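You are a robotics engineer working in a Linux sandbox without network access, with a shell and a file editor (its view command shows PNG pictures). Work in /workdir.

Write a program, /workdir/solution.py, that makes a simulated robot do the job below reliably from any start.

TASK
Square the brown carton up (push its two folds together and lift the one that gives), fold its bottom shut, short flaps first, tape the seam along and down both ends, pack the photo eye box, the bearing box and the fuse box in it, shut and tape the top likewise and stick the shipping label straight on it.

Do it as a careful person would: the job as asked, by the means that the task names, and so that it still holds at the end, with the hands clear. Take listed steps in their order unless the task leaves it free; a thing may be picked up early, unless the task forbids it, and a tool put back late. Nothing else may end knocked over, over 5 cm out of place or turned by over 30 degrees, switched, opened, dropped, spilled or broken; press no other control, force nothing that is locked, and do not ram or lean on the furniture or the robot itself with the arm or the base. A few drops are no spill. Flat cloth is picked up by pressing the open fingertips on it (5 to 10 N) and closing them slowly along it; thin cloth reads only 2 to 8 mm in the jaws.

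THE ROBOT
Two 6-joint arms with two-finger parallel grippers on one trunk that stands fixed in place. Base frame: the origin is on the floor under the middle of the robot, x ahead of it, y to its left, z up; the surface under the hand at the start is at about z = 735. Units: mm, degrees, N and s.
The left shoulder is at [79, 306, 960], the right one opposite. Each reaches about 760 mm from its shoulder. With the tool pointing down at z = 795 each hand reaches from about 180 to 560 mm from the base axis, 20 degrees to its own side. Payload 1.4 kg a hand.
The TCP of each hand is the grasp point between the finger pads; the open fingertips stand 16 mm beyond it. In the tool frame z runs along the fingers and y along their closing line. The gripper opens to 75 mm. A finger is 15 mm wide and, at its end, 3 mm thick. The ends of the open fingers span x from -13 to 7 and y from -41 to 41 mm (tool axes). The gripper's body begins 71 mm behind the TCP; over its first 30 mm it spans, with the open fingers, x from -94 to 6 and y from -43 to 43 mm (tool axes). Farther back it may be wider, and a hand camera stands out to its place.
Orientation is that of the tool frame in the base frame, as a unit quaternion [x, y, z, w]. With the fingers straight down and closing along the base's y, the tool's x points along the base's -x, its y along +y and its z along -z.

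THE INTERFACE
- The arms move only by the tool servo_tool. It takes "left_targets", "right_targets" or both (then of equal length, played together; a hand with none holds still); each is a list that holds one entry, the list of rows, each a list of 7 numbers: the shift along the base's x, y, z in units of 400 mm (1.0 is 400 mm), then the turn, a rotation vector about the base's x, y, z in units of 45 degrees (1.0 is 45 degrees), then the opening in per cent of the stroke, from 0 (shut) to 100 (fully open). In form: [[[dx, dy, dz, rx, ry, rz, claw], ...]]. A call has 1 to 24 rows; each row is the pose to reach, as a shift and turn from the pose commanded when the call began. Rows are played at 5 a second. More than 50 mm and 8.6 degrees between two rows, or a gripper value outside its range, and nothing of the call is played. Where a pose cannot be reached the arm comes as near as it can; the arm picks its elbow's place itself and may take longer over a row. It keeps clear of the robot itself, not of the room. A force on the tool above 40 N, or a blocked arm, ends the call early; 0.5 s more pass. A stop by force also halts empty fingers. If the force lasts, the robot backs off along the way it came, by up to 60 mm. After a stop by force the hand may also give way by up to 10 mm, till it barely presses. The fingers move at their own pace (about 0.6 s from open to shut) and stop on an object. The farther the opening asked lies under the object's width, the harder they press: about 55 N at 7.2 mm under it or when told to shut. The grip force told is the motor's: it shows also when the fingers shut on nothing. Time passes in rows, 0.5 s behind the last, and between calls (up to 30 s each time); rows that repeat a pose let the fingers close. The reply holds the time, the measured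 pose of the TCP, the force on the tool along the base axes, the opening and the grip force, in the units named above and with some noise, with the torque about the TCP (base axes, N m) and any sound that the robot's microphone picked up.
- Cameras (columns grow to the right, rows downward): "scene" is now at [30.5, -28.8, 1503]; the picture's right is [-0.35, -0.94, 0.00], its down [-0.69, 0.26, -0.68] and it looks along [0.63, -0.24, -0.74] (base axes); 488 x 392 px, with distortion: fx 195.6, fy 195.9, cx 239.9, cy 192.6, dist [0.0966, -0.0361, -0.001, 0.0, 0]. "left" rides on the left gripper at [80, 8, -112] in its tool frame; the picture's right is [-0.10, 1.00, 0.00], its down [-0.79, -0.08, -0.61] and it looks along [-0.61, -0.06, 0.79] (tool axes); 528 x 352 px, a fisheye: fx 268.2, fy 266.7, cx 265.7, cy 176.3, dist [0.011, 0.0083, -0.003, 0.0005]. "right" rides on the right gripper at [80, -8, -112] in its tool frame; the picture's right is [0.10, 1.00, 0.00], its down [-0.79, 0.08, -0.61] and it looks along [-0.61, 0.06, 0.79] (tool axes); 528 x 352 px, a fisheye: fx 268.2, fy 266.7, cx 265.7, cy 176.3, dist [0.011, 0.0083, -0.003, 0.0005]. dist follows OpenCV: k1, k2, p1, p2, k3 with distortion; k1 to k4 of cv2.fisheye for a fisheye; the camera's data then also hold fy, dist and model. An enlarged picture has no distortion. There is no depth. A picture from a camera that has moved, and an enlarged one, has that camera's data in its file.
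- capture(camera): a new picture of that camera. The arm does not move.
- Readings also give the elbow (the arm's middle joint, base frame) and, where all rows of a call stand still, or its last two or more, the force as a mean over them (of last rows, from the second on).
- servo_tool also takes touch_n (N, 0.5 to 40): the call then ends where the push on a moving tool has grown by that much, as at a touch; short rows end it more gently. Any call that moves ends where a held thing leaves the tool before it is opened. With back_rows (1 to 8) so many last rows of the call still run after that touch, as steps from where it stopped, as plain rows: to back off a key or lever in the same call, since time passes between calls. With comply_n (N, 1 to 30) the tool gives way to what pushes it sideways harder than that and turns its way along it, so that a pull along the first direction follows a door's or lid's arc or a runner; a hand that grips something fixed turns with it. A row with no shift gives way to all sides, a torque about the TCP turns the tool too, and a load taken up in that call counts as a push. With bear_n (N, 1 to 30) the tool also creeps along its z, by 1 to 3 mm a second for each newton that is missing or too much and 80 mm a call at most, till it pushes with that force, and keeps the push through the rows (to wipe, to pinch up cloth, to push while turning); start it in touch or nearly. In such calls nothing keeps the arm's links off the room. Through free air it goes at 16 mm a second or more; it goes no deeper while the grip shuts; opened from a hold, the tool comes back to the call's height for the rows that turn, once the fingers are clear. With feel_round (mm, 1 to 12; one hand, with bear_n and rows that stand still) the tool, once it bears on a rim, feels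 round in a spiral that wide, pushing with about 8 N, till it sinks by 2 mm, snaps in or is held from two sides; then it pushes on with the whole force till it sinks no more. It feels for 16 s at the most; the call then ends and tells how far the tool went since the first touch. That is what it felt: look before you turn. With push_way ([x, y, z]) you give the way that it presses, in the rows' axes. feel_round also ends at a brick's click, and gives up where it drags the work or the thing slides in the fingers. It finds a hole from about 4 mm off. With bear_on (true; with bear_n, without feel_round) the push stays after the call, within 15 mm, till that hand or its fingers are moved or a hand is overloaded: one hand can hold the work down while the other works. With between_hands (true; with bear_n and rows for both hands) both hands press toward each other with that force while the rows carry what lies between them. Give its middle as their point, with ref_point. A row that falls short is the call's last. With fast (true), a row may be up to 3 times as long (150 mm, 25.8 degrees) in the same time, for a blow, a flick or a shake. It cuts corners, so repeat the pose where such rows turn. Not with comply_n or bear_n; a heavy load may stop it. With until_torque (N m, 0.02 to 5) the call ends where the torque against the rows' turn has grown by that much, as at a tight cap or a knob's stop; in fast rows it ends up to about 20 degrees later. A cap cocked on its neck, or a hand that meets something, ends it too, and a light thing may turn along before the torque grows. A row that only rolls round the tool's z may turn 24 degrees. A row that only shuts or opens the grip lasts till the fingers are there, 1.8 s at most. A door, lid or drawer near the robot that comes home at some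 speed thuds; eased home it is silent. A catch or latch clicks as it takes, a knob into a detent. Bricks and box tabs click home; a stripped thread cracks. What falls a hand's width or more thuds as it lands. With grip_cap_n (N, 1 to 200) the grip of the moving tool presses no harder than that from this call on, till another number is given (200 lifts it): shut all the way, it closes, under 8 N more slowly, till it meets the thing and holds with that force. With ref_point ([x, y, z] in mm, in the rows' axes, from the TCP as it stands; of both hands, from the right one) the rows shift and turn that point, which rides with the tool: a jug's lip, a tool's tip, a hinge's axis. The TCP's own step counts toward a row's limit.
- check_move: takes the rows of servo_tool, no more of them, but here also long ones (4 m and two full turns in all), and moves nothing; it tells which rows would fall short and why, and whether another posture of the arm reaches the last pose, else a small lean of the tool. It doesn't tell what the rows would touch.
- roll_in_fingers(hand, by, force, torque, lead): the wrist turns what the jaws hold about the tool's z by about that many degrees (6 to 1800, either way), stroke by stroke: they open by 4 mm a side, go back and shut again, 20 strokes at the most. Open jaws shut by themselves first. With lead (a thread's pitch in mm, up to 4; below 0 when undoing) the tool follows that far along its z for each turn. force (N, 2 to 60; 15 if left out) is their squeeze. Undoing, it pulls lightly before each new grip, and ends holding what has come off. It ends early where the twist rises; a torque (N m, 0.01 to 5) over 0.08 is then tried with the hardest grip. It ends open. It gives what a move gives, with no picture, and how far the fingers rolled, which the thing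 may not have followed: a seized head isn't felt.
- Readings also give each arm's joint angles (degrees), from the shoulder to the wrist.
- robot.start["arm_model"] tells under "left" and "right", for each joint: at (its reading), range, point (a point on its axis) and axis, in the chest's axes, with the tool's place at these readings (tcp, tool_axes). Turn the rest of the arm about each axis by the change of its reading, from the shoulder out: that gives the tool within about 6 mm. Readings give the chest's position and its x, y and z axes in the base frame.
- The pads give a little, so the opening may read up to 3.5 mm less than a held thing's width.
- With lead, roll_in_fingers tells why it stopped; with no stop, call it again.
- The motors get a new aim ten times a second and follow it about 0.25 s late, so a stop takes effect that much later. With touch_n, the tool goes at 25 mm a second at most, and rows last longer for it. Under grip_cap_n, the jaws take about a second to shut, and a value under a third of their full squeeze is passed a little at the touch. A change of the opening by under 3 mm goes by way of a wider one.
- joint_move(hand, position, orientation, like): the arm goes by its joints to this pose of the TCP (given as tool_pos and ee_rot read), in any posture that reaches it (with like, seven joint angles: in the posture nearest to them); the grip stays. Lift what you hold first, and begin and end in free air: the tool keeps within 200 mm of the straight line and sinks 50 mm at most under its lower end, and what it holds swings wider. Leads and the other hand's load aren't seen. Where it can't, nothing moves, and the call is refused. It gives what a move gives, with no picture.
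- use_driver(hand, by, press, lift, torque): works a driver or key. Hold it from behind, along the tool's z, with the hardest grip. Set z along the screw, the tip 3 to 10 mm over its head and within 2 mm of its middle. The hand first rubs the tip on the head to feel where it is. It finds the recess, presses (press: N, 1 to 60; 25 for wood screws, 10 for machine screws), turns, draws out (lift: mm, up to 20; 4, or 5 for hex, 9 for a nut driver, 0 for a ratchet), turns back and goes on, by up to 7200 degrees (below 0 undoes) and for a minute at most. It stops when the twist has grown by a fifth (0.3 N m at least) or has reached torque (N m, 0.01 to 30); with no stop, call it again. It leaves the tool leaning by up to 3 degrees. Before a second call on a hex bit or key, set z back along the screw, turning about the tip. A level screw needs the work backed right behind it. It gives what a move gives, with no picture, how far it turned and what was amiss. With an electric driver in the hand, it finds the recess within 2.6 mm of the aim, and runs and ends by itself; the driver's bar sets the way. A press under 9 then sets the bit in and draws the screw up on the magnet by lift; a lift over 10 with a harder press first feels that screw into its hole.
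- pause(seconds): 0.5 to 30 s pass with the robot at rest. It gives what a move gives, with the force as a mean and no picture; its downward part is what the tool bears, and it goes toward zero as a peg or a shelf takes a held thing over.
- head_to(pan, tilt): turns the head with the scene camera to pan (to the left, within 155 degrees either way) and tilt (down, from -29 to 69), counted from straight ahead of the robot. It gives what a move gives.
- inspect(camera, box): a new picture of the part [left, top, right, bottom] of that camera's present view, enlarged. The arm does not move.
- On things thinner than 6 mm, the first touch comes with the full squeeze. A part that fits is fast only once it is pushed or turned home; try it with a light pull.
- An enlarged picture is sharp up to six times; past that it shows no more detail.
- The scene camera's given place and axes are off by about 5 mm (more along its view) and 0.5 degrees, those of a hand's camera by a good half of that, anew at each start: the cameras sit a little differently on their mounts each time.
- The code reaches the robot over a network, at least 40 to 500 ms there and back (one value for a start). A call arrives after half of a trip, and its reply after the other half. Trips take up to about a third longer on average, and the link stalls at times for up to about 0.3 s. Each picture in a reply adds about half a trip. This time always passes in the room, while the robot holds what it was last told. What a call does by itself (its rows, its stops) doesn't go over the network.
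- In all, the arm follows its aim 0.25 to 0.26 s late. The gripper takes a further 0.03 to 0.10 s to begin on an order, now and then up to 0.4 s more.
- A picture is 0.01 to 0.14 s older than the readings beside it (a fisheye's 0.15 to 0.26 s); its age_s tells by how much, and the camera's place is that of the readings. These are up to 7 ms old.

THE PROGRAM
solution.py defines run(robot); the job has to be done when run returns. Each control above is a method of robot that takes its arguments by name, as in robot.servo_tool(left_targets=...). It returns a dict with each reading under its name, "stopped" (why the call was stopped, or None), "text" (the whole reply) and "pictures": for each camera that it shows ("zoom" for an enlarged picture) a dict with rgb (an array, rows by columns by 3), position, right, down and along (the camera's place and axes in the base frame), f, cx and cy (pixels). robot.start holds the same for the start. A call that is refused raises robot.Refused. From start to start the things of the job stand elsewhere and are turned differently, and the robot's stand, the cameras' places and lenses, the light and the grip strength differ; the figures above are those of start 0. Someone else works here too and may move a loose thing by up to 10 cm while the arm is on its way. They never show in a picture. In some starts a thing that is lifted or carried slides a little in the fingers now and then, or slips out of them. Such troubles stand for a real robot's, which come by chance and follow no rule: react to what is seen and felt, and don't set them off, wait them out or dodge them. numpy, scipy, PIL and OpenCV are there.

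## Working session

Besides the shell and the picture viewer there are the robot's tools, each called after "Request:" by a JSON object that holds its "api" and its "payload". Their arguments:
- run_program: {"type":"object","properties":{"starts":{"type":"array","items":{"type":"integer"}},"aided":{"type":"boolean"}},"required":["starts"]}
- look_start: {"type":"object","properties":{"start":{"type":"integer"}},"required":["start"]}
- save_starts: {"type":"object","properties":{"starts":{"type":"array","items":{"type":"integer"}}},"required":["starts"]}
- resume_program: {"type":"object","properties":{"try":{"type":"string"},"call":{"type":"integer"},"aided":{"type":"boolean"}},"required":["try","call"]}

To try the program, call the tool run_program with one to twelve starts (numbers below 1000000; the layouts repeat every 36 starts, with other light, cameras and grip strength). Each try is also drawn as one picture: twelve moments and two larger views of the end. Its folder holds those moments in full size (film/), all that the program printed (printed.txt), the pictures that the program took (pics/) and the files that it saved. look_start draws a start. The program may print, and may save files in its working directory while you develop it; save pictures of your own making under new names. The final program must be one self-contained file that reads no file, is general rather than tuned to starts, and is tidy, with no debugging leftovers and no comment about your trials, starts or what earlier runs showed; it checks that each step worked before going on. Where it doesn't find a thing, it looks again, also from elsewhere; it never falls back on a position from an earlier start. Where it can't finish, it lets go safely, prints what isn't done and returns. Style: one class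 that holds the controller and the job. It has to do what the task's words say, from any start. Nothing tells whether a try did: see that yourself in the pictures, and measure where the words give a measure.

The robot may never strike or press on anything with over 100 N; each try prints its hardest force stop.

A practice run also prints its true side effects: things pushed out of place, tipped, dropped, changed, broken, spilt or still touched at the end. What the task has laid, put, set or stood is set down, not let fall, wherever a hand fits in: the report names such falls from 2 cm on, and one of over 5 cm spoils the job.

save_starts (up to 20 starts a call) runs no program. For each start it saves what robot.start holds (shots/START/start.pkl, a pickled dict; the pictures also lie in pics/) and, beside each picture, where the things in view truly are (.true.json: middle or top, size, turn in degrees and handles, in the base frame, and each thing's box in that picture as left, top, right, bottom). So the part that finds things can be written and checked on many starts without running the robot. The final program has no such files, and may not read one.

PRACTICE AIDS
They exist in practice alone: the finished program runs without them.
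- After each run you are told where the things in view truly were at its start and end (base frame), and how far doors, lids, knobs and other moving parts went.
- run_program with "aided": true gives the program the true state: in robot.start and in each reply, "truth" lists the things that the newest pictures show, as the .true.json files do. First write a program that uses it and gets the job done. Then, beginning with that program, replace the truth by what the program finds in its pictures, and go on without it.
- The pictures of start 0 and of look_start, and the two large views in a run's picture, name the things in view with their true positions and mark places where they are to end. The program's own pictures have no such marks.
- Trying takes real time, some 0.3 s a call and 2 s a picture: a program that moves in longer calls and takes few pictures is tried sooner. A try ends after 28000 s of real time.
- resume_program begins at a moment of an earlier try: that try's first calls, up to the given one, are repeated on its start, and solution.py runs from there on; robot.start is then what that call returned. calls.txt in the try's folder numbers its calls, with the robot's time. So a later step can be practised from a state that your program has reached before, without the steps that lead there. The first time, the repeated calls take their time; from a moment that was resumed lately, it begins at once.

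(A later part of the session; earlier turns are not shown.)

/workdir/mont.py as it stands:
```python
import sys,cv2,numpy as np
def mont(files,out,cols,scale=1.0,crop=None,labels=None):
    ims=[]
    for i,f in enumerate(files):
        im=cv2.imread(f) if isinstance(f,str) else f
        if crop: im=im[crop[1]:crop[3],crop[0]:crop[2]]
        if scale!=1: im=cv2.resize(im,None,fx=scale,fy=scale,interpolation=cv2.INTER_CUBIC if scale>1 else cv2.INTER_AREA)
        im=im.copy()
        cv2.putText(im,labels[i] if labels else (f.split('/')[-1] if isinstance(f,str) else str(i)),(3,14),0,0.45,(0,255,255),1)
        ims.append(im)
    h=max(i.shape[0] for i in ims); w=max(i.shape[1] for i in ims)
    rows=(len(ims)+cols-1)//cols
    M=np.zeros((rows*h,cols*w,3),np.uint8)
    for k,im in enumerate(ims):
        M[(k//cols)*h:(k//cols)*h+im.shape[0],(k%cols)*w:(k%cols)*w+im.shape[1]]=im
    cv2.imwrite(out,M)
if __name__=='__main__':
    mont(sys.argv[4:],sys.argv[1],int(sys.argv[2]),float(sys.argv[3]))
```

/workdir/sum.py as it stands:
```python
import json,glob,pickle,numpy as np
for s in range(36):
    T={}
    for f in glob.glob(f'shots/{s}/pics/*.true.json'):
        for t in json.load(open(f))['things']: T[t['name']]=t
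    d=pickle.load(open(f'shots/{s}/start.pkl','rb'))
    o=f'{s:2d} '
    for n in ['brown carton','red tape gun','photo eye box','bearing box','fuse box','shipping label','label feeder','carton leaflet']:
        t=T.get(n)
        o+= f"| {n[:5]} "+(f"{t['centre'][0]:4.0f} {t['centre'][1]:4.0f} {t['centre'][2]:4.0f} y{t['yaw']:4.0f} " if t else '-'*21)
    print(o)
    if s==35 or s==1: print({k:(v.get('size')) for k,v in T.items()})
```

```bash
cd /workdir && ls && cat kin.py lib1.py lib2.py t.py
```

```text
L.py
a1.py
a2.py
a3.py
a4.py
dry.py
kin.py
kin0.py
last.sh
lib0.py
lib1.py
lib2.py
mont.py
pics
runs
shots
solution.py
start0
sum.py
t.py
tb.py
v
vis0.py
import numpy as np, time, pickle
from scipy.spatial.transform import Rotation as Rot
np.set_printoptions(precision=1,suppress=True,linewidth=200)
def unit(v):
    v=np.array(v,float); return v/np.linalg.norm(v)
def frame(z,y):
    z=unit(z); y=np.array(y,float); y=unit(y-z*(y@z))
    return np.column_stack([np.cross(y,z),y,z])
def rot(axis,deg):
    return Rot.from_rotvec(unit(axis)*np.radians(deg)).as_matrix()
X,Y,Z=np.eye(3)
DOWN=frame([0,0,-1],[0,1,0])
FWD=frame([1,0,0],[0,1,0])
SIDE={'left':1,'right':-1}
# q = (yaw to the left, shoulder, elbow, wrist pitch, wrist yaw to the left, roll about tool z)
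def from_read(h,a):
    s=SIDE[h]
    return np.array([-s*a[0],a[1],a[3],a[4],s*(a[5]-90),-s*a[6]])
def limits(h):
    lo=np.array([-148,-88,2,-88,-88,-118.]);hi=np.array([173,118,175,88,88,118.])
    if h=='left': lo[0],hi[0]=-173,148
    return lo,hi
def chain(h,q):
    R=rot(Z,q[0]); p=np.array([60,300*SIDE[h],960.]); P=[p];A=[Z]
    p=p+R@[20,0,0]; P.append(p);A.append(R@Y); R=R@rot(Y,q[1])
    p=p+R@[0,0,264]; P.append(p);A.append(R@Y); R=R@rot(Y,q[2]-90)
    p=p+R@[245,0,60]; P.append(p);A.append(R@Y); R=R@rot(Y,q[3])
    p=p+R@[74,0,0]; P.append(p);A.append(R@Z); R=R@rot(Z,q[4])
    P.append(p);A.append(R@X); R=R@rot(X,q[5])
    p=p+R@[166.3,0,-44]
    return p,R@FWD,np.array(P),np.array(A)
def fk(h,q): return chain(h,q)[:2]
def ik(h,p,R):
    W=np.array(p)-44*R[:,0]-166.3*R[:,2]-[60,300*SIDE[h],960.]
    yaw=np.degrees(np.arctan2(W[1],W[0])); Ry=rot(Z,-yaw)
    W=Ry@W; T=Ry@R; z=T[:,2]
    best=None
    for sg in (1,):
        pitch=np.degrees(np.arctan2(-z[2]*sg,z[0]*sg))
        if pitch<-120: pitch+=360
        wy=np.degrees(np.arcsin(np.clip(z[1],-1,1)))
        M=(rot(Y,pitch)@rot(Z,wy)).T@T@FWD.T
        roll=np.degrees(np.arctan2(M[2,1],M[1,1]))
        c=np.array([W[0]-20-74*np.cos(np.radians(pitch)),W[2]+74*np.sin(np.radians(pitch))])
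        d=np.linalg.norm(c); a,b=264,np.hypot(245,60)
        ce=(a*a+b*b-d*d)/(2*a*b); cs=(a*a+d*d-b*b)/(2*a*d)
        inner=np.degrees(np.arccos(np.clip(ce,-1,1)))
        sh=np.degrees(np.arctan2(c[0],c[1])-np.arccos(np.clip(cs,-1,1)))
        el=180-inner+np.degrees(np.arctan2(60,245))
        q=np.array([yaw,sh,el,pitch-sh-el+90,wy,roll])
        lo,hi=limits(h)
        m=min(np.min(q-lo),np.min(hi-q),(a+b-d)/2)
    return q,m
import cv2
def project(cam,P):
    d=np.atleast_2d(P)-np.array(cam['position'])
    x,y,z=d@np.array(cam['right']),d@np.array(cam['down']),d@np.array(cam['along'])
    m=cam.get('model'); k=cam.get('dist')
    if m=='fisheye':
        r=np.hypot(x,y)+1e-9; t=np.arctan2(r,z); td=t*(1+k[0]*t**2+k[1]*t**4+k[2]*t**6+k[3]*t**8)
        u,v=x/r*td,y/r*td
    else:
        u,v=x/z,y/z
        if m=='radial':
            r2=u*u+v*v; g=1+k[0]*r2+k[1]*r2**2+k[4]*r2**3
            u,v=u*g+2*k[2]*u*v+k[3]*(r2+2*u*u),v*g+k[2]*(r2+2*v*v)+2*k[3]*u*v
    return np.column_stack([cam['cx']+cam['f']*u,cam['cy']+cam.get('fy',cam['f'])*v])
def rv(R): return np.degrees(Rot.from_matrix(R).as_rotvec())
def mat(v): return Rot.from_rotvec(np.radians(v)).as_matrix()
class B:
    def __init__(s,robot,state=None):
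        s.robot=robot; s.r=robot.start
        if 'left_tool_pos' not in s.r: s.r=robot.pause(seconds=0.5)
        s.cmd={h:s.read(h) for h in SIDE}
        s.grip={h:100. if s.r[h+'_gripper_width']>70 else 0. for h in s.cmd}
        s.cam={}
        s.quiet=False
    def read(s,h):
        return np.array(s.r[h+'_tool_pos'],float),Rot.from_quat(s.r[h+'_ee_rot']).as_matrix()
    def path(s,step=30,ang=7,hold=0,**kw):
        way={h:kw.pop(h) for h in SIDE if h in kw}
        way={h:(w if isinstance(w,list) else [w]) for h,w in way.items()}
        n=max(len(w) for w in way.values())
        rows={h:[] for h in way}; cur={h:s.cmd[h] for h in way}
        for i in range(n):
            nx={h:w[min(i,len(w)-1)] for h,w in way.items()}
            nx={h:(cur[h][0] if t[0] is None else np.array(t[0],float),cur[h][1] if len(t)<2 or t[1] is None else t[1],t[2] if len(t)>2 else None) for h,t in nx.items()}
            k=int(max([1]+[np.ceil(np.linalg.norm(nx[h][0]-cur[h][0])/step-1e-6) for h in way]+[np.ceil(np.linalg.norm(rv(nx[h][1]@cur[h][1].T))/ang-1e-6) for h in way]))
            for h in way:
                if nx[h][2] is not None: s.grip[h]=nx[h][2]
                v=rv(nx[h][1]@cur[h][1].T)
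                for j in range(1,k+1): rows[h].append((cur[h][0]+(nx[h][0]-cur[h][0])*j/k,mat(v*j/k)@cur[h][1],s.grip[h]))
                cur[h]=nx[h][:2]
        for h in way:
            rows[h]+=[rows[h][-1]]*hold
            m=[ik(h,p,R)[1] for p,R,g in rows[h]]
            if min(m)<1: 
                j=int(np.argmin(m)); print('UNREACHABLE',h,j,rows[h][j][0],ik(h,*rows[h][j][:2])[0]); raise RuntimeError('reach')
        N=len(rows[h])
        for a in range(0,N,24):
            arg={h+'_targets':[[[float(x) for x in list((p-s.cmd[h][0])/400)+list(rv(R@s.cmd[h][1].T)/45)+[g]] for p,R,g in rows[h][a:a+24]]] for h in way}
            s.r=s.robot.servo_tool(**arg,**kw)
            for h in way: s.cmd[h]=rows[h][a:a+24][-1][:2]
            odd=[k+': '+str(v) for k,v in s.r.items() if not k.startswith(('left_','right_','chest','head','time','truth','pictures','text','stopped','left joints','right joints'))]
            if odd: print(odd)
            if s.r['stopped']:
                print('STOP',s.r['stopped'])
                for h in way: s.cmd[h]=s.read(h)
                break
        if not s.quiet:
          for h in way:
            a,b=s.read(h)
            print(f"{s.r['time_s']:.0f}s",h[0],a,'err',a-s.cmd[h][0],rv(b@s.cmd[h][1].T),'F',s.r[h+'_ft_force'],'w',s.r[h+'_gripper_width'])
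        return s.r
    def go(s,h,p,R=None,g=None,**kw): return s.path(**{h:(p,R,g)},**kw)
    def rel(s,h,d,R=None,g=None,**kw): return s.go(h,s.cmd[h][0]+d,None if R is None else R@s.cmd[h][1],g,**kw)
    def cap(s,c):
        r=s.robot.capture(camera=c); s.cam[c]=r['pictures'][c]; s.truth=r.get('truth'); return s.cam[c]
    def head(s,P):
        d=np.array(P)-[0,0,1503]
        s.r=s.robot.head_to(pan=float(np.degrees(np.arctan2(d[1],d[0]))),tilt=float(min(69,np.degrees(np.arctan2(-d[2],np.hypot(*d[:2])-30)))))
        s.cap('scene')
    def zoom(s,P,size=500,c='scene'):
        if c!='scene' or c not in s.cam: s.cap(c)
        cam=s.cam[c]; u,v=project(cam,P)[0]; H,W=cam['rgb'].shape[:2]
        w=size/2*cam['f']/np.linalg.norm(np.array(P)-cam['position']); h=w*H/W
        u=np.clip(u,w,W-w);v=np.clip(v,h,H-h)
        r=s.robot.inspect(camera=c,box=[int(u-w),int(v-h),int(u+w),int(v+h)]); s.truth=r.get('truth')
        return r['pictures']['zoom']
def grav(h,q):
    p,R,P,A=chain(h,q)
    com=[((P[1]+P[2])/2,1.4,1),((P[2]+P[3])/2,1.0,2),(P[4],.45,3),(P[4]+R[:,2]*25,.35,4),(p+R@[-44,0,-95],.65,5)]
    t=np.zeros(6)
    for c,m,j in com:
        for i in range(j+1): t[i]+=A[i]@np.cross((c-P[i])/1000,[0,0,-9.81*m])
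    return t*[0,.05,.05,.5,.4,0]
CAL={'left':(np.array([.26,.16,.05,2.17,-.03,1.17]),np.array([12.17,-.59,1.67])),'right':(np.array([.23,-.73,-.14,6.24,-1.46,-1.38]),np.array([24.72,4.87,-6.34]))}
TIP=np.array([0,0,16.])
def to_true(h,p,R):
    q=ik(h,p,R)[0]; p,R=fk(h,q+CAL[h][0]+grav(h,q)); return p+CAL[h][1],R
KP=np.array([80,80,80,10,10,10.])
def to_cmd(h,p,R,F=None):
    q=ik(h,p-CAL[h][1],R)[0]; dq=0
    if F is not None:
        t,_,P,A=chain(h,q); tau=np.cross(A,(t+R@TIP-P)/1000)@F; dq=np.degrees(tau/KP)+tau*[0,.05,.05,.5,.4,0]
    return fk(h,q-CAL[h][0]-grav(h,q)+dq)
class T(B):
    """paths of the true fingertip"""
    want={}
    def tip(s,h,cmd=False):
        p,R=to_true(h,*(s.cmd[h] if cmd else s.read(h))); return p+R@TIP,R
    def mv(s,**kw):
        hs=[h for h in SIDE if h in kw]
        for h in hs:
            w=kw[h] if isinstance(kw[h],list) else [kw[h]]; o=[]; p,R=s.want.get(h) or s.tip(h,True)
            for t in w:
                p=p if t[0] is None else np.array(t[0],float); R=R if len(t)<2 or t[1] is None else t[1]
                if ik(h,p-R@TIP-CAL[h][1],R)[1]<-8: print('FAR',h,p,ik(h,p-R@TIP-CAL[h][1],R)); raise RuntimeError('reach')
                o.append((*to_cmd(h,p-R@TIP,R,t[3] if len(t)>3 else None),t[2] if len(t)>2 else None)); s.want[h]=(p,R)
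            kw[h]=o
        q=s.quiet; s.quiet=True; r=s.path(**kw); s.quiet=q
        if not q: print(f"{s.r['time_s']:.0f}s",*[f"{h[0]} {s.tip(h)[0].round(1)} e{(s.tip(h)[0]-s.want[h][0]).round()} F{np.round(s.r[h+'_ft_force'])} w{s.r[h+'_gripper_width']:.0f}" for h in hs])
        return r
    def show(s,P,size=550):
        s.zoom(P,size); o=[]
        for t in s.truth or []:
            n=t['name']
            if 'now' in t: o.append(''.join(w[0] for w in n.split()[2:]).replace('bw','Bw')+f"={t['now']:.0f}")
            elif n in('brown carton','red tape gun'): o.append(f"{n[:3]}{t['centre']} y{t['yaw']:.0f} t{t['tilt']}")
        print('   ',' '.join(sorted(o)))
    def save(s,name): pickle.dump((s.cmd,s.grip),open(name+'.pkl','wb')); print('SAVED',name,s.r['time_s'])
    def load(s,f): s.cmd,s.grip=pickle.load(open('/workdir/runs/'+f+'.pkl','rb'))
class Counting:
    def __init__(s,robot,n): s.robot=robot; s.n=n; s.start=robot.start; s.Refused=robot.Refused; s.hook=None
    def __getattr__(s,k):
        f=getattr(s.robot,k)
        def g(**a):
            if s.hook: s.hook()
            s.n+=1; return f(**a)
        return g
def begin(robot,tr=None,call=0):
    c=Counting(robot,call); b=T(c); log={}
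    if tr:
        log=pickle.load(open(f'/workdir/runs/{tr}/states.pkl','rb')); b.cmd,b.grip,b.want=pickle.loads(log[call])
    def hook():
        log[c.n]=pickle.dumps((b.cmd,b.grip,b.want)); pickle.dump(log,open('states.pkl','wb'))
    c.hook=hook; b.end=hook
    b.mark=lambda name='':print('== call',c.n,name)
    return b
def chk(b,h,pts):
    rows=[[float(x) for x in list((p-b.cmd[h][0])/400)+list(rv(R@b.cmd[h][1].T)/45)+[100]] for p,R in pts]
    r=b.robot.check_move(**{h+'_targets':[rows]}); return r['text']
def run(robot):
    b=begin(robot)
    for z in (760,820,880,940):
        for y in (-100,):
            print(z,y,chk(b,'right',[(np.array([x,y,z]),DOWN) for x in range(330,90,-10)])[:700])
    print('T45',chk(b,'right',[(np.array([x,-100,780]),rot(Y,-45)@DOWN) for x in range(450,210,-10)])[:300])
    G=np.array([440,-536,764.]); Rg=rot(Z,10)
    b.mv(left=([300,250,950],DOWN),right=([380,-480,900],rot(Z,-30)@DOWN),hold=1)
    log=[]
    for p,yaw in (([470,-570,870],-30),([500,-540,860],-25),([400,-590,870],-40)):
        b.mv(right=(p,rot(Z,yaw)@rot(Y,-12)@DOWN),hold=2)
        log.append((b.read('right'),b.cap('right')))
    b.mv(right=([350,-250,950],DOWN),hold=1)
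    b.head(G); log.append(b.zoom(G,400))
    pickle.dump(log,open('log.pkl','wb'))
    b.end()
```

```bash
cd /workdir && ls runs runs/015_start28 runs/015_start28/pics && cat vis0.py && cat last.sh && cat dry.py && python sum.py
```

```text
runs:
002_start1
004_start0
005_start0
006_start0
007_start0
008_start10
008_start28
009_start28
010_start28
011_start28
012_start28
013_start28
014_start28
015_start28

runs/015_start28:
calls.txt
film
film.png
log.pkl
pics
printed.txt
solution.py
states.pkl

runs/015_start28/pics:
000_left.json
000_left.png
000_right.json
000_right.png
000_scene.json
000_scene.png
009_right.json
009_right.png
011_right.json
011_right.png
013_right.json
013_right.png
017_scene.json
017_scene.png
018_zoom.json
018_zoom.png
from L import *
from scipy.optimize import least_squares
from scipy.ndimage import map_coordinates
def rays(cam,uv):
    x=(uv[:,0]-cam['cx'])/cam['f']; y=(uv[:,1]-cam['cy'])/cam.get('fy',cam['f'])
    m=cam.get('model');k=cam.get('dist')
    if m=='fisheye':
        td=np.hypot(x,y)+1e-9;t=td.copy()
        for _ in range(6): t=td/(1+k[0]*t**2+k[1]*t**4+k[2]*t**6+k[3]*t**8)
        d=np.column_stack([x/td*np.sin(t),y/td*np.sin(t),np.cos(t)])
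    else:
        if m=='radial':
            x,y=cv2.undistortPoints(np.column_stack([x,y])[:,None],np.eye(3),np.array(k,float))[:,0].T
        d=np.column_stack([x,y,np.ones_like(x)])
    d=d@np.array([cam['right'],cam['down'],cam['along']])
    return d/np.linalg.norm(d,axis=1)[:,None]
def hit(parts,o,d):
    best=np.full(len(d),np.inf)
    for R,c,h in parts:
        oo=(o-c)@R; dd=d@R; dd=np.where(abs(dd)<1e-9,1e-9,dd)
        a=(-h-oo)/dd;b=(h-oo)/dd
        t0=np.minimum(a,b).max(1);t1=np.maximum(a,b).min(1)
        best=np.where((t0<t1)&(t0>0),np.minimum(best,t0),best)
    return best
def flat(t=3.4,hl=51.,hs=47.5,fl=75.,gap=2.6,ext=0.):
    # carton frame: x from the left fold to the right, y to the top flaps, z up; origin under the middle of the front wall
    parts=[]
    A=np.array([-110,0,t/2]);Bq=np.array([110,0,t/2]);
    def panel(p,q,h):
        e=unit(q-p);R=np.column_stack([e,Y,np.cross(e,Y)]);L=np.linalg.norm(q-p);c=(p+q)/2
        parts.append((R,c,np.array([L/2+ext,h,t/2])))
        for s in(-1,1): parts.append((R,c+s*Y*(h+fl/2),np.array([L/2-gap,fl/2,t/2])))
    panel(A,Bq,hl);panel(Bq,np.array([260,0,7.]),hs)
    panel(np.array([40,0,10.8]),np.array([260,0,10.8]),hl);panel(np.array([-110,0,5.4]),np.array([40,0,10.8]),hs)
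    return parts
def place(parts,R,p): return [(R@a,p+R@c,h) for a,c,h in parts]
def edge_points(parts,step):
    I,Pl,Tl=[],[],[]
    for i,(R,c,h) in enumerate(parts):
        for a in range(3):
            n=int(2*h[a]/step)
            b,cx=(a+1)%3,(a+2)%3
            for sb in(-1,1):
                for sc in(-1,1):
                    for t in (np.arange(n)+.5)/max(n,1)*2-1:
                        p=np.zeros(3);p[a]=t;p[b]=sb;p[cx]=sc
                        I.append(i);Pl.append(p);Tl.append(np.eye(3)[a])
    return np.array(I),np.array(Pl),np.array(Tl)
def world(parts,I,Pl):
    R=np.array([p[0] for p in parts])[I];c=np.array([p[1] for p in parts])[I];h=np.array([p[2] for p in parts])[I]
    return c+np.einsum('nij,nj->ni',R,Pl*h)
def silhouette(cam,parts,step=8,eps=.15):
    I,Pl,Tl=edge_points(parts,step)
    P=world(parts,I,Pl);uv=project(cam,P);t=project(cam,world(parts,I,Pl+Tl*.01))-uv
    n=np.column_stack([t[:,1],-t[:,0]]);n/=np.linalg.norm(n,axis=1)[:,None]+1e-12
    o=np.array(cam['position'])
    a=np.isfinite(hit(parts,o,rays(cam,uv+n*eps)));b=np.isfinite(hit(parts,o,rays(cam,uv-n*eps)))
    n[a]*=-1
    k=(a!=b)&~np.isfinite(hit(parts,o,rays(cam,uv+n*3)))
    H,W=cam['rgb'].shape[:2]
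    k&=(uv[:,0]>4)&(uv[:,0]<W-4)&(uv[:,1]>4)&(uv[:,1]<H-4)
    return I[k],Pl[k],uv[k],n[k]
def chroma(rgb):
    f=rgb.astype(np.float32)+6
    return np.log(f[...,0]/f[...,2]),f.mean(2)
def moved(cam,x):
    R=mat(x[3:]); return dict(cam,position=np.array(cam['position'])+x[:3],right=R@cam['right'],down=R@cam['down'],along=R@cam['along'])
def search(cam,uv,n,rng):
    a,l=chroma(cam['rgb']); a=np.clip(a,0.1,.6)
    s=np.arange(-rng-3,rng+3.01,.5); pts=uv[:,None]+n[:,None]*s[None,:,None]
    A=map_coordinates(a,[pts[...,1],pts[...,0]],order=1,cval=np.nan);Lm=map_coordinates(l,[pts[...,1],pts[...,0]],order=1,cval=np.nan)
    k=np.r_[np.ones(4),0,-np.ones(4)]/4
    G=np.array([np.correlate(r,k,'same') for r in A]); G[:,:6]=0;G[:,-6:]=0; G=np.nan_to_num(G)
    out=np.roll(Lm,-5,1); G=np.where(out>0.75*np.roll(Lm,5,1),G,0)
    j=G.argmax(1);r=np.arange(len(j));j=np.clip(j,1,len(s)-2)
    g0,g1,g2=G[r,j-1],G[r,j],G[r,j+1]
    d=s[j]+.5*np.clip(.5*(g0-g2)/(g0-2*g1+g2-1e-9),-1,1)
    return d,g1>.15
def fit_cam(cam,parts,x=None,ranges=(35,20,10,5,3,3)):
    x=np.zeros(6) if x is None else x
    for rg in ranges:
        c=moved(cam,x);I,Pl,uv,n=silhouette(c,parts);d,ok=search(c,uv,n,rg)
        if ok.sum()<20: return x,9,0,None
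        P=world(parts,I[ok],Pl[ok]);tgt=(uv+n*d[:,None])[ok];n=n[ok]
        f=least_squares(lambda x:np.r_[((project(moved(cam,x),P)-tgt)*n).sum(1),x/np.array([40,40,40,10,10,10])],x,loss='cauchy',f_scale=max(.5,rg/6))
        x=f.x
    cov=np.linalg.inv(f.jac.T@f.jac)
    return x,np.median(abs(f.fun[:-6])),ok.sum(),(tgt,np.sqrt(np.diag(cov))*.5)
#!/bin/bash
# montage of the zooms of the newest run: last.sh cols scale [glob]
d=$(ls -d runs/* | sort -t/ -k2 -n | tail -1); python3 mont.py v/m.png ${1:-3} ${2:-1} $(ls $d/pics/${3:-*zoom}.png); echo $d
"""Offline stand-in: plays rows kinematically so that reach errors show before a real try."""
import sys,pickle,runpy,numpy as np,json,glob
from scipy.spatial.transform import Rotation as Rot
class Fake:
    class Refused(Exception): pass
    def __init__(s,n,over=None):
        s.start=pickle.load(open(f'/workdir/shots/{n}/start.pkl','rb')); s.d=dict(s.start)
        T={}
        for f in glob.glob(f'/workdir/shots/{n}/pics/*.true.json'):
            for t in json.load(open(f))['things']: T[t['name']]=t
        s.start['truth']=s.d['truth']=list(T.values())
        if over: s.start.update(over); s.d.update(over)
    def servo_tool(s,**k):
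        for h in('left','right'):
            if h+'_targets' in k:
                r=np.array(k[h+'_targets'][0][-1])
                s.d[h+'_tool_pos']=list(np.array(s.d[h+'_tool_pos'])+r[:3]*400)
                s.d[h+'_ee_rot']=list((Rot.from_rotvec(np.radians(r[3:6]*45))*Rot.from_quat(s.d[h+'_ee_rot'])).as_quat())
                s.d[h+'_gripper_width']=r[6]*.75
        return {k:v for k,v in s.d.items() if k!='arm_model'}
    def pause(s,**k): return dict(s.d)
    head_to=capture=check_move=pause
    def inspect(s,camera,box): return dict(s.d,pictures={'zoom':s.start['pictures'][camera]})
if __name__=='__main__':
    import os; os.makedirs('/tmp/dry',exist_ok=True); os.chdir('/tmp/dry')
    runpy.run_path('/workdir/solution.py')['run'](Fake(int(sys.argv[1]),eval(sys.argv[2]) if len(sys.argv)>2 else None))
 0 | brown  459 -256  737 y -82 | red t  474 -583  764 y  12 | photo  545   32  754 y -91 | beari  413  -49  750 y  57 | fuse   400   49  748 y 165 | shipp  682  -18  810 y -58 | label ---------------------| carto ---------------------
 1 | brown  337 -237  737 y -68 | red t ---------------------| photo  316   56  754 y -19 | beari  434  218  750 y 107 | fuse   563 -106  748 y-180 | shipp  568   33  810 y -68 | label  592   43  772 y -68 | carto  652 -434  868 y -89 
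{'brown carton': [220.0, 101.0, 4.0], 'photo eye box': [98.0, 48.0, 38.0], 'brown carton inside': [208.0, 138.0], 'bearing box': [54.0, 54.0, 30.0], 'fuse box': [66.0, 40.0, 26.0], 'shipping label': [76.0, 114.0, 0.0], 'brown carton left wall': None, 'brown carton front bottom flap': None, 'brown carton back wall': None, 'brown carton front top flap': None, 'brown carton left bottom flap': None, 'brown carton left top flap': None, 'brown carton back bottom flap': None, 'brown carton back top flap': None, 'carton leaflet': [420.0, 193.0, 265.0], 'label feeder': [120.0, 118.0, 75.0]}
 2 | brown  452 -105  737 y-106 | red t ---------------------| photo  467  216  754 y  10 | beari  478   68  750 y  49 | fuse   434  335  748 y-135 | shipp  680  175  810 y-120 | label  702  162  772 y-120 | carto ---------------------
 3 | brown  487 -222  737 y -78 | red t ---------------------| photo  314   -3  754 y -90 | beari  404  -13  750 y-138 | fuse   547   15  748 y  91 | shipp  638  -34  810 y -92 | label  664  -35  772 y -92 | carto ---------------------
 4 | brown  483 -238  737 y -92 | red t ---------------------| photo  459  -36  754 y 130 | beari  617    7  750 y  -5 | fuse   641  113  748 y  56 | shipp  745 -105  810 y -71 | label ---------------------| carto ---------------------
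 5 | brown ---------------------| red t  466 -577  764 y  34 | photo  316  145  754 y-156 | beari  392  -16  750 y   7 | fuse   335  261  748 y 106 | shipp  576   67  810 y -94 | label  602   65  772 y -94 | carto  753 -242  868 y -93 
 6 | brown ---------------------| red t ---------------------| photo  433   25  754 y-134 | beari  464  181  750 y -98 | fuse   579   40  748 y 132 | shipp  743   64  810 y -67 | label ---------------------| carto ---------------------
 7 | brown  349 -143  737 y -81 | red t ---------------------| photo  323   62  754 y-114 | beari  483   72  750 y 107 | fuse   555  -36  748 y  63 | shipp  594  111  810 y -71 | label ---------------------| carto  731 -196  868 y -91 
 8 | brown  326 -247  737 y-104 | red t  451 -537  764 y   0 | photo  265   48  754 y -20 | beari  407  243  750 y 147 | fuse   385   72  748 y   4 | shipp  557   89  810 y -69 | label ---------------------| carto  656 -249  868 y -90 
 9 | brown  348 -129  737 y -69 | red t ---------------------| photo  323   99  754 y -31 | beari  420  236  750 y  52 | fuse   460  121  748 y 101 | shipp  644   93  810 y -96 | label  669   90  772 y -96 | carto  733 -236  868 y -72 
10 | brown  426  -90  737 y -82 | red t ---------------------| photo  330  256  754 y-130 | beari  286   29  750 y-159 | fuse   439  183  748 y 178 | shipp  601   21  810 y -74 | label  626   28  772 y -74 | carto ---------------------
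11 | brown  370 -177  737 y -83 | red t ---------------------| photo  385  137  754 y-153 | beari  571  -79  750 y -49 | fuse   414   38  748 y  56 | shipp  564   47  810 y -98 | label ---------------------| carto ---------------------
12 | brown  414 -122  737 y -64 | red t ---------------------| photo  414   97  754 y  81 | beari  511   66  750 y  27 | fuse   587  240  748 y -88 | shipp  624   86  810 y-107 | label  649   79  772 y-107 | carto ---------------------
13 | brown  319    6  737 y -53 | red t ---------------------| photo  239  201  754 y  82 | beari  420  202  750 y 156 | fuse   305  329  748 y -83 | shipp  570  160  810 y-104 | label  595  153  772 y-104 | carto ---------------------
14 | brown  462 -180  737 y-103 | red t  506 -548  764 y   3 | photo  408   45  754 y -53 | beari  333  183  750 y -83 | fuse   434  179  748 y  33 | shipp  560  109  810 y-124 | label  581   95  772 y-124 | carto ---------------------
15 | brown  387 -277  737 y -58 | red t  535 -603  764 y   6 | photo  313   63  754 y 130 | beari  341  -70  750 y-117 | fuse   414  141  748 y-117 | shipp  539   87  810 y -98 | label  565   84  772 y -98 | carto ---------------------
16 | brown  361 -275  737 y -90 | red t ---------------------| photo  262   -6  754 y 115 | beari  524 -127  750 y  85 | fuse   412  126  748 y-152 | shipp  536  -25  810 y -90 | label  562  -25  772 y -90 | carto ---------------------
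17 | brown  411 -225  737 y -90 | red t ---------------------| photo  283  -29  754 y   4 | beari  345   99  750 y  62 | fuse   481  106  748 y-100 | shipp  586   25  810 y -90 | label ---------------------| carto ---------------------
18 | brown  511 -225  737 y -90 | red t ---------------------| photo  411   91  754 y-116 | beari  578  -10  750 y-131 | fuse   367  -11  748 y  22 | shipp  686   25  810 y -90 | label ---------------------| carto ---------------------
19 | brown  478 -260  737 y  13 | red t ---------------------| photo  410  181  754 y  29 | beari  590  278  750 y -66 | fuse   510   47  748 y  91 | shipp  607   51  810 y-104 | label ---------------------| carto ---------------------
20 | brown  393 -208  737 y -89 | red t ---------------------| photo  326   65  754 y  20 | beari  436   24  750 y-169 | fuse   456  170  748 y  69 | shipp  599  -33  810 y -57 | label  621  -19  772 y -57 | carto ---------------------
21 | brown  305 -122  737 y -74 | red t  397 -477  764 y   1 | photo  284   66  754 y -24 | beari  384  169  750 y -49 | fuse   444  310  748 y -36 | shipp  527   55  810 y -65 | label  551   66  772 y -65 | carto ---------------------
22 | brown ---------------------| red t  495 -509  764 y  -4 | photo  320   56  754 y -78 | beari  420  108  750 y -25 | fuse   374  234  748 y-131 | shipp  603   56  810 y -71 | label  627   65  772 y -71 | carto ---------------------
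23 | brown  349 -120  737 y -75 | red t  417 -475  764 y  12 | photo  325   68  754 y 171 | beari  526   -5  750 y  56 | fuse   373  175  748 y-135 | shipp  557  125  810 y -91 | label  583  124  772 y -91 | carto ---------------------
24 | brown  514  -95  737 y -91 | red t ---------------------| photo  476  108  754 y 100 | beari  322  187  750 y-112 | fuse   296  -79  748 y-109 | shipp  584  169  810 y -84 | label ---------------------| carto ---------------------
25 | brown  337 -215  737 y -75 | red t  442 -557  764 y  15 | photo  271   -4  754 y -93 | beari  435   -9  750 y -81 | fuse   394  181  748 y -23 | shipp  562  113  810 y-102 | label  587  108  772 y-102 | carto ---------------------
26 | brown  456 -352  737 y-130 | red t ---------------------| photo  324 -170  754 y  18 | beari  379   21  750 y  11 | fuse   323  140  748 y-145 | shipp  489  -15  810 y -95 | label  515  -17  772 y -95 | carto ---------------------
27 | brown  432 -274  737 y-119 | red t  411 -658  764 y  -3 | photo  357  -40  754 y  31 | beari  600 -176  750 y-123 | fuse   335   65  748 y -19 | shipp  463    0  810 y -87 | label  489    2  772 y -87 | carto ---------------------
28 | brown  411 -125  737 y -90 | red t ---------------------| photo  493   99  754 y -95 | beari  540  239  750 y  59 | fuse   364  247  748 y 115 | shipp  586  125  810 y -90 | label  612  125  772 y -90 | carto ---------------------
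29 | brown  477 -256  737 y-107 | red t ---------------------| photo  439  -15  754 y -15 | beari  305   -9  750 y 137 | fuse   383   87  748 y  -5 | shipp  493  109  810 y -73 | label  518  117  772 y -73 | carto ---------------------
30 | brown  511 -175  737 y -90 | red t ---------------------| photo  393  127  754 y  -2 | beari  473  216  750 y -81 | fuse   506   34  748 y-103 | shipp  686   75  810 y -90 | label ---------------------| carto ---------------------
31 | brown  523 -149  737 y-111 | red t ---------------------| photo  456  249  754 y -17 | beari  454   43  750 y   4 | fuse   559  256  748 y 169 | shipp  636  125  810 y -90 | label ---------------------| carto ---------------------
32 | brown  411 -275  737 y -90 | red t  440 -686  764 y  10 | photo  285  -68  754 y-164 | beari  382  -27  750 y  89 | fuse   584 -193  748 y 122 | shipp  586  -25  810 y -90 | label ---------------------| carto ---------------------
33 | brown  446 -234  737 y-108 | red t ---------------------| photo  330   77  754 y 103 | beari  380  -28  750 y -84 | fuse   473  114  748 y 157 | shipp  617   17  810 y-100 | label  642   12  772 y-100 | carto ---------------------
34 | brown ---------------------| red t ---------------------| photo  428  -16  754 y  96 | beari  478  148  750 y -20 | fuse   516   15  748 y -83 | shipp  745  -81  810 y -57 | label ---------------------| carto ---------------------
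35 | brown  420 -218  737 y -85 | red t ---------------------| photo  444  181  754 y  35 | beari  487  -38  750 y-170 | fuse   401  -25  748 y   1 | shipp  649   47  810 y-119 | label ---------------------| carto ---------------------
{'brown carton': [220.0, 101.0, 4.0], 'photo eye box': [98.0, 48.0, 38.0], 'brown carton inside': [208.0, 138.0], 'bearing box': [54.0, 54.0, 30.0], 'fuse box': [66.0, 40.0, 26.0], 'shipping label': [76.0, 114.0, 0.0], 'brown carton left bottom flap': None, 'brown carton front bottom flap': None, 'brown carton left wall': None, 'brown carton back bottom flap': None, 'brown carton back wall': None, 'brown carton left top flap': None, 'brown carton front top flap': None, 'brown carton back top flap': None}
```

View /workdir/runs/015_start28/pics/018_zoom.png

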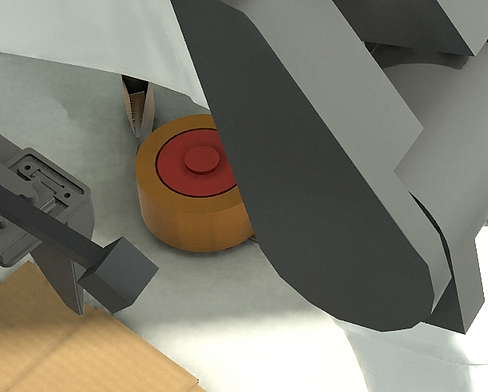

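```bash
cd /workdir && python mont.py v/m.png 2 1.5 runs/015_start28/pics/009_right.png runs/015_start28/pics/011_right.png runs/015_start28/pics/013_right.png runs/015_start28/pics/000_scene.png; cat runs/015_start28/printed.txt | tail -20; cat shots/28/pics/*.true.json | head -c 5000
```

```text
760 -100 right hand would fall short: row 18, 19, 20, 21, 22, 23, 24 (row 18: the arm would meet the robot's body; short by 11.0 mm and 0.0 degrees; no clear posture reaches the last pose from here)
820 -100 right hand would fall short: row 18, 19, 20, 21, 22, 23, 24 (row 18: the arm would meet the robot's body; short by 11.0 mm and 0.0 degrees; no clear posture reaches the last pose from here)
880 -100 every row is in reach
940 -100 every row is in reach
T45 right hand would fall short: row 14, 15, 16, 17, 18, 19, 20, 21, 22, 23, 24 (row 14: the arm would meet the robot's body; short by 4.0 mm and 0.0 degrees; no clear posture reaches the last pose from here)
4s l [298.8 249.6 950.5] e[-1. -0.  0.] F[0. 1. 0.] w75 r [ 378.  -480.8  900.8] e[-2. -1.  1.] F[ 3. -2.  2.] w75
6s r [ 470.2 -569.5  871.8] e[0. 1. 2.] F[-2.  2. -0.] w75
7s r [ 499.6 -538.8  860.9] e[-0.  1.  1.] F[-3.  2. -0.] w75
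9s r [ 397.2 -587.6  867.7] e[-3.  2. -2.] F[ 2. -1.  0.] w75
13s r [ 349.3 -250.4  948.6] e[-1. -0. -1.] F[-2.  0. -1.] w75
{"time_s": 0.0, "things": [{"name": "brown carton", "centre": [411.0, -125.0, 737.0], "size": [220.0, 101.0, 4.0], "yaw": -90.0, "tilt": 0, "foot_top_z": [735.0, 738.0], "box": [51, 152, 73, 191]}, {"name": "photo eye box", "centre": [493.0, 99.0, 754.0], "size": [98.0, 48.0, 38.0], "yaw": -95.0, "tilt": 0, "foot_top_z": [735.0, 773.0], "box": [85, 190, 137, 221]}, {"name": "brown carton inside", "top": [366.0, -125.0, 813.0], "size": [208.0, 138.0], "yaw": -90.0}, {"name": "bearing box", "centre": [540.0, 239.0, 750.0], "size": [54.0, 54.0, 30.0], "yaw": 59.0, "tilt": 0, "foot_top_z": [735.0, 765.0]}, {"name": "fuse box", "centre": [364.0, 247.0, 748.0], "size": [66.0, 40.0, 26.0], "yaw": 115.0, "tilt": 0, "foot_top_z": [735.0, 761.0], "box": [127, 121, 173, 165]}, {"name": "shipping label", "centre": [586.0, 125.0, 810.0], "size": [76.0, 114.0, 0.0], "yaw": -90.0, "tilt": 0, "foot_top_z": [809.0, 811.0], "box": [104, 235, 118, 247]}, {"name": "brown carton left bottom flap", "centre": [326.0, -90.0, 743.0], "handles": [[296.0, -114.0, 744.0]], "moves": "turns", "axis": [0.0, -1.0, 0.03], "pivot": [364.0, -90.0, 743.0], "now": 0.0, "shut_open": [90.0, 0.0], "box": [1, 123, 53, 164]}, {"name": "brown carton front bottom flap", "centre": [322.0, -125.0, 737.0], "handles": [[292.0, -89.0, 737.0]], "moves": "turns", "axis": [0.0, 1.0, 0.0], "pivot": [360.0, -125.0, 737.0], "now": 0.0, "shut_open": [90.0, 0.0], "box": [-10, 120, 54, 157]}, {"name": "brown carton left wall", "centre": [411.0, -90.0, 743.0], "moves": "turns", "axis": [-1.0, 0.0, 0.0], "pivot": [411.0, -165.0, 744.0], "now": 2.0, "shut_open": [90.0, 0.0], "box": [15, 154, 72, 195]}, {"name":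 "brown carton back bottom flap", "centre": [322.0, -275.0, 746.0], "handles": [[293.0, -310.0, 746.0]], "moves": "turns", "axis": [0.0, -1.0, 0.0], "pivot": [360.0, -275.0, 746.0], "now": 0.0, "shut_open": [90.0, 0.0], "box": [-33, 133, 16, 170]}, {"name": "brown carton left top flap", "centre": [496.0, -90.0, 743.0], "handles": [[526.0, -90.0, 743.0]], "moves": "turns", "axis": [0.0, 1.0, -0.03], "pivot": [458.0, -90.0, 743.0], "now": 0.0, "shut_open": [90.0, 0.0], "box": [34, 190, 86, 219]}, {"name": "brown carton back wall", "centre": [411.0, -275.0, 746.0], "moves": "turns", "axis": [-1.0, 0.0, 0.0], "pivot": [411.0, -385.0, 744.0], "now": 178.0, "shut_open": [90.0, 0.0], "box": [-20, 161, 35, 199]}, {"name": "brown carton front top flap", "centre": [500.0, -125.0, 737.0], "handles": [[530.0, -125.0, 737.0]], "moves": "turns", "axis": [0.0, -1.0, 0.0], "pivot": [462.0, -125.0, 737.0], "now": 0.0, "shut_open": [90.0, 0.0], "box": [41, 190, 86, 215]}, {"name": "brown carton back top flap", "centre": [500.0, -275.0, 746.0], "handles": [[530.0, -275.0, 746.0]], "moves": "turns", "axis": [0.0, 1.0, 0.0], "pivot": [462.0, -275.0, 746.0], "now": 0.0, "shut_open": [90.0, 0.0], "box": [-2, 193, 49, 220]}, {"name": "label feeder", "centre": [612.0, 125.0, 772.0], "size": [120.0, 118.0, 75.0], "yaw": -90.0, "tilt": 0, "foot_top_z": [735.0, 810.0], "box": [103, 220, 133, 254]}]}{"time_s": 0.0, "things": [{"name": "brown carton", "centre": [411.0, -125.0, 737.0], "size": [220.0, 101.0, 4.0], "yaw": -90.0, "tilt": 0, "foot_top_z": [735.0, 738.0]}, {"name": "photo eye box", "centre": [493.0, 99.0, 754.0], "size": [98.0, 48.0, 38.0], "yaw": -95.0, "tilt": 0, "foot_top_z": [735.0, 773.0], "box": [362, 189, 426, 240]}, {"name": "brown carton inside", "top": [366.0, -125.0, 813.0], "size":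 [208.0, 138.0], "yaw": -90.0}, {"name": "bearing box", "centre": [540.0, 239.0, 750.0], "size": [54.0, 54.0, 30.0], "yaw": 59.0, "tilt": 0, "foot_top_z": [735.0, 765.0], "box": [420, 218, 463, 260]}, {"name": "fuse box", "centre": [364.0, 247.0, 748.0], "size": [66.0, 40.0, 26.0], "yaw": 115.0, "tilt": 0, "foot_top_z": [735.0, 761.0], "box": [470, 139, 513, 178]}, {"name": "shipping label", "centre": [586.0, 125.0, 810.0], "size": [76.0, 114.0, 0.0], "yaw": -90.0, "tilt": 0, "foot_top_z": [809.0, 811.0], "box": [414, 255, 424, 266]}, {"name": "brown carton left bottom flap", "centre": [326.0, -90.0, 743.0], "handles": [[296.0, -114.0, 744.0]], "moves": "turns", "axis": [0.0, -1.0, 0.03], "pivot": [364.0, -90.0, 743.0], "now": 0.0, "shut_open": [90.0, 0.0], "box": [233, 47, 363, 124]}, {"name": "brown carton front bottom flap", "centre": [322.0, -125.0, 737.0], "handles": [[292.0, -89.0, 737.0]], "moves": "turns", "axis": [0.0, 1.0, 0.0], "pivot": [360.0, -125.0, 737.0], "now": 0.0, "shut_open": [90.0, 0.0], "box": [181, 40, 362, 105]}, {"name": "brown carton left wall", "centre": [411.0, -90.0, 743.0], "moves": "turns", "axis": [-1.0, 0.0, 0.0], "pivot": [411.0, -165.0, 744.0], "now": 2.0, "shut_open": [90.0, 0.0], "box": [226, 106, 348, 181]}, {"name": "brown carton back bottom flap", "centre": [322.0, -275.0, 746.0], "handles": [[293.0, -310.0, 746.0]], "moves": "turns", "axis": [0.0, -1.0, 0.0], "pivot": [360.0, -275.0, 746.0], "now": 0.0, "shut_open": [90.0, 0.0], "box": [73, 20, 235, 
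```

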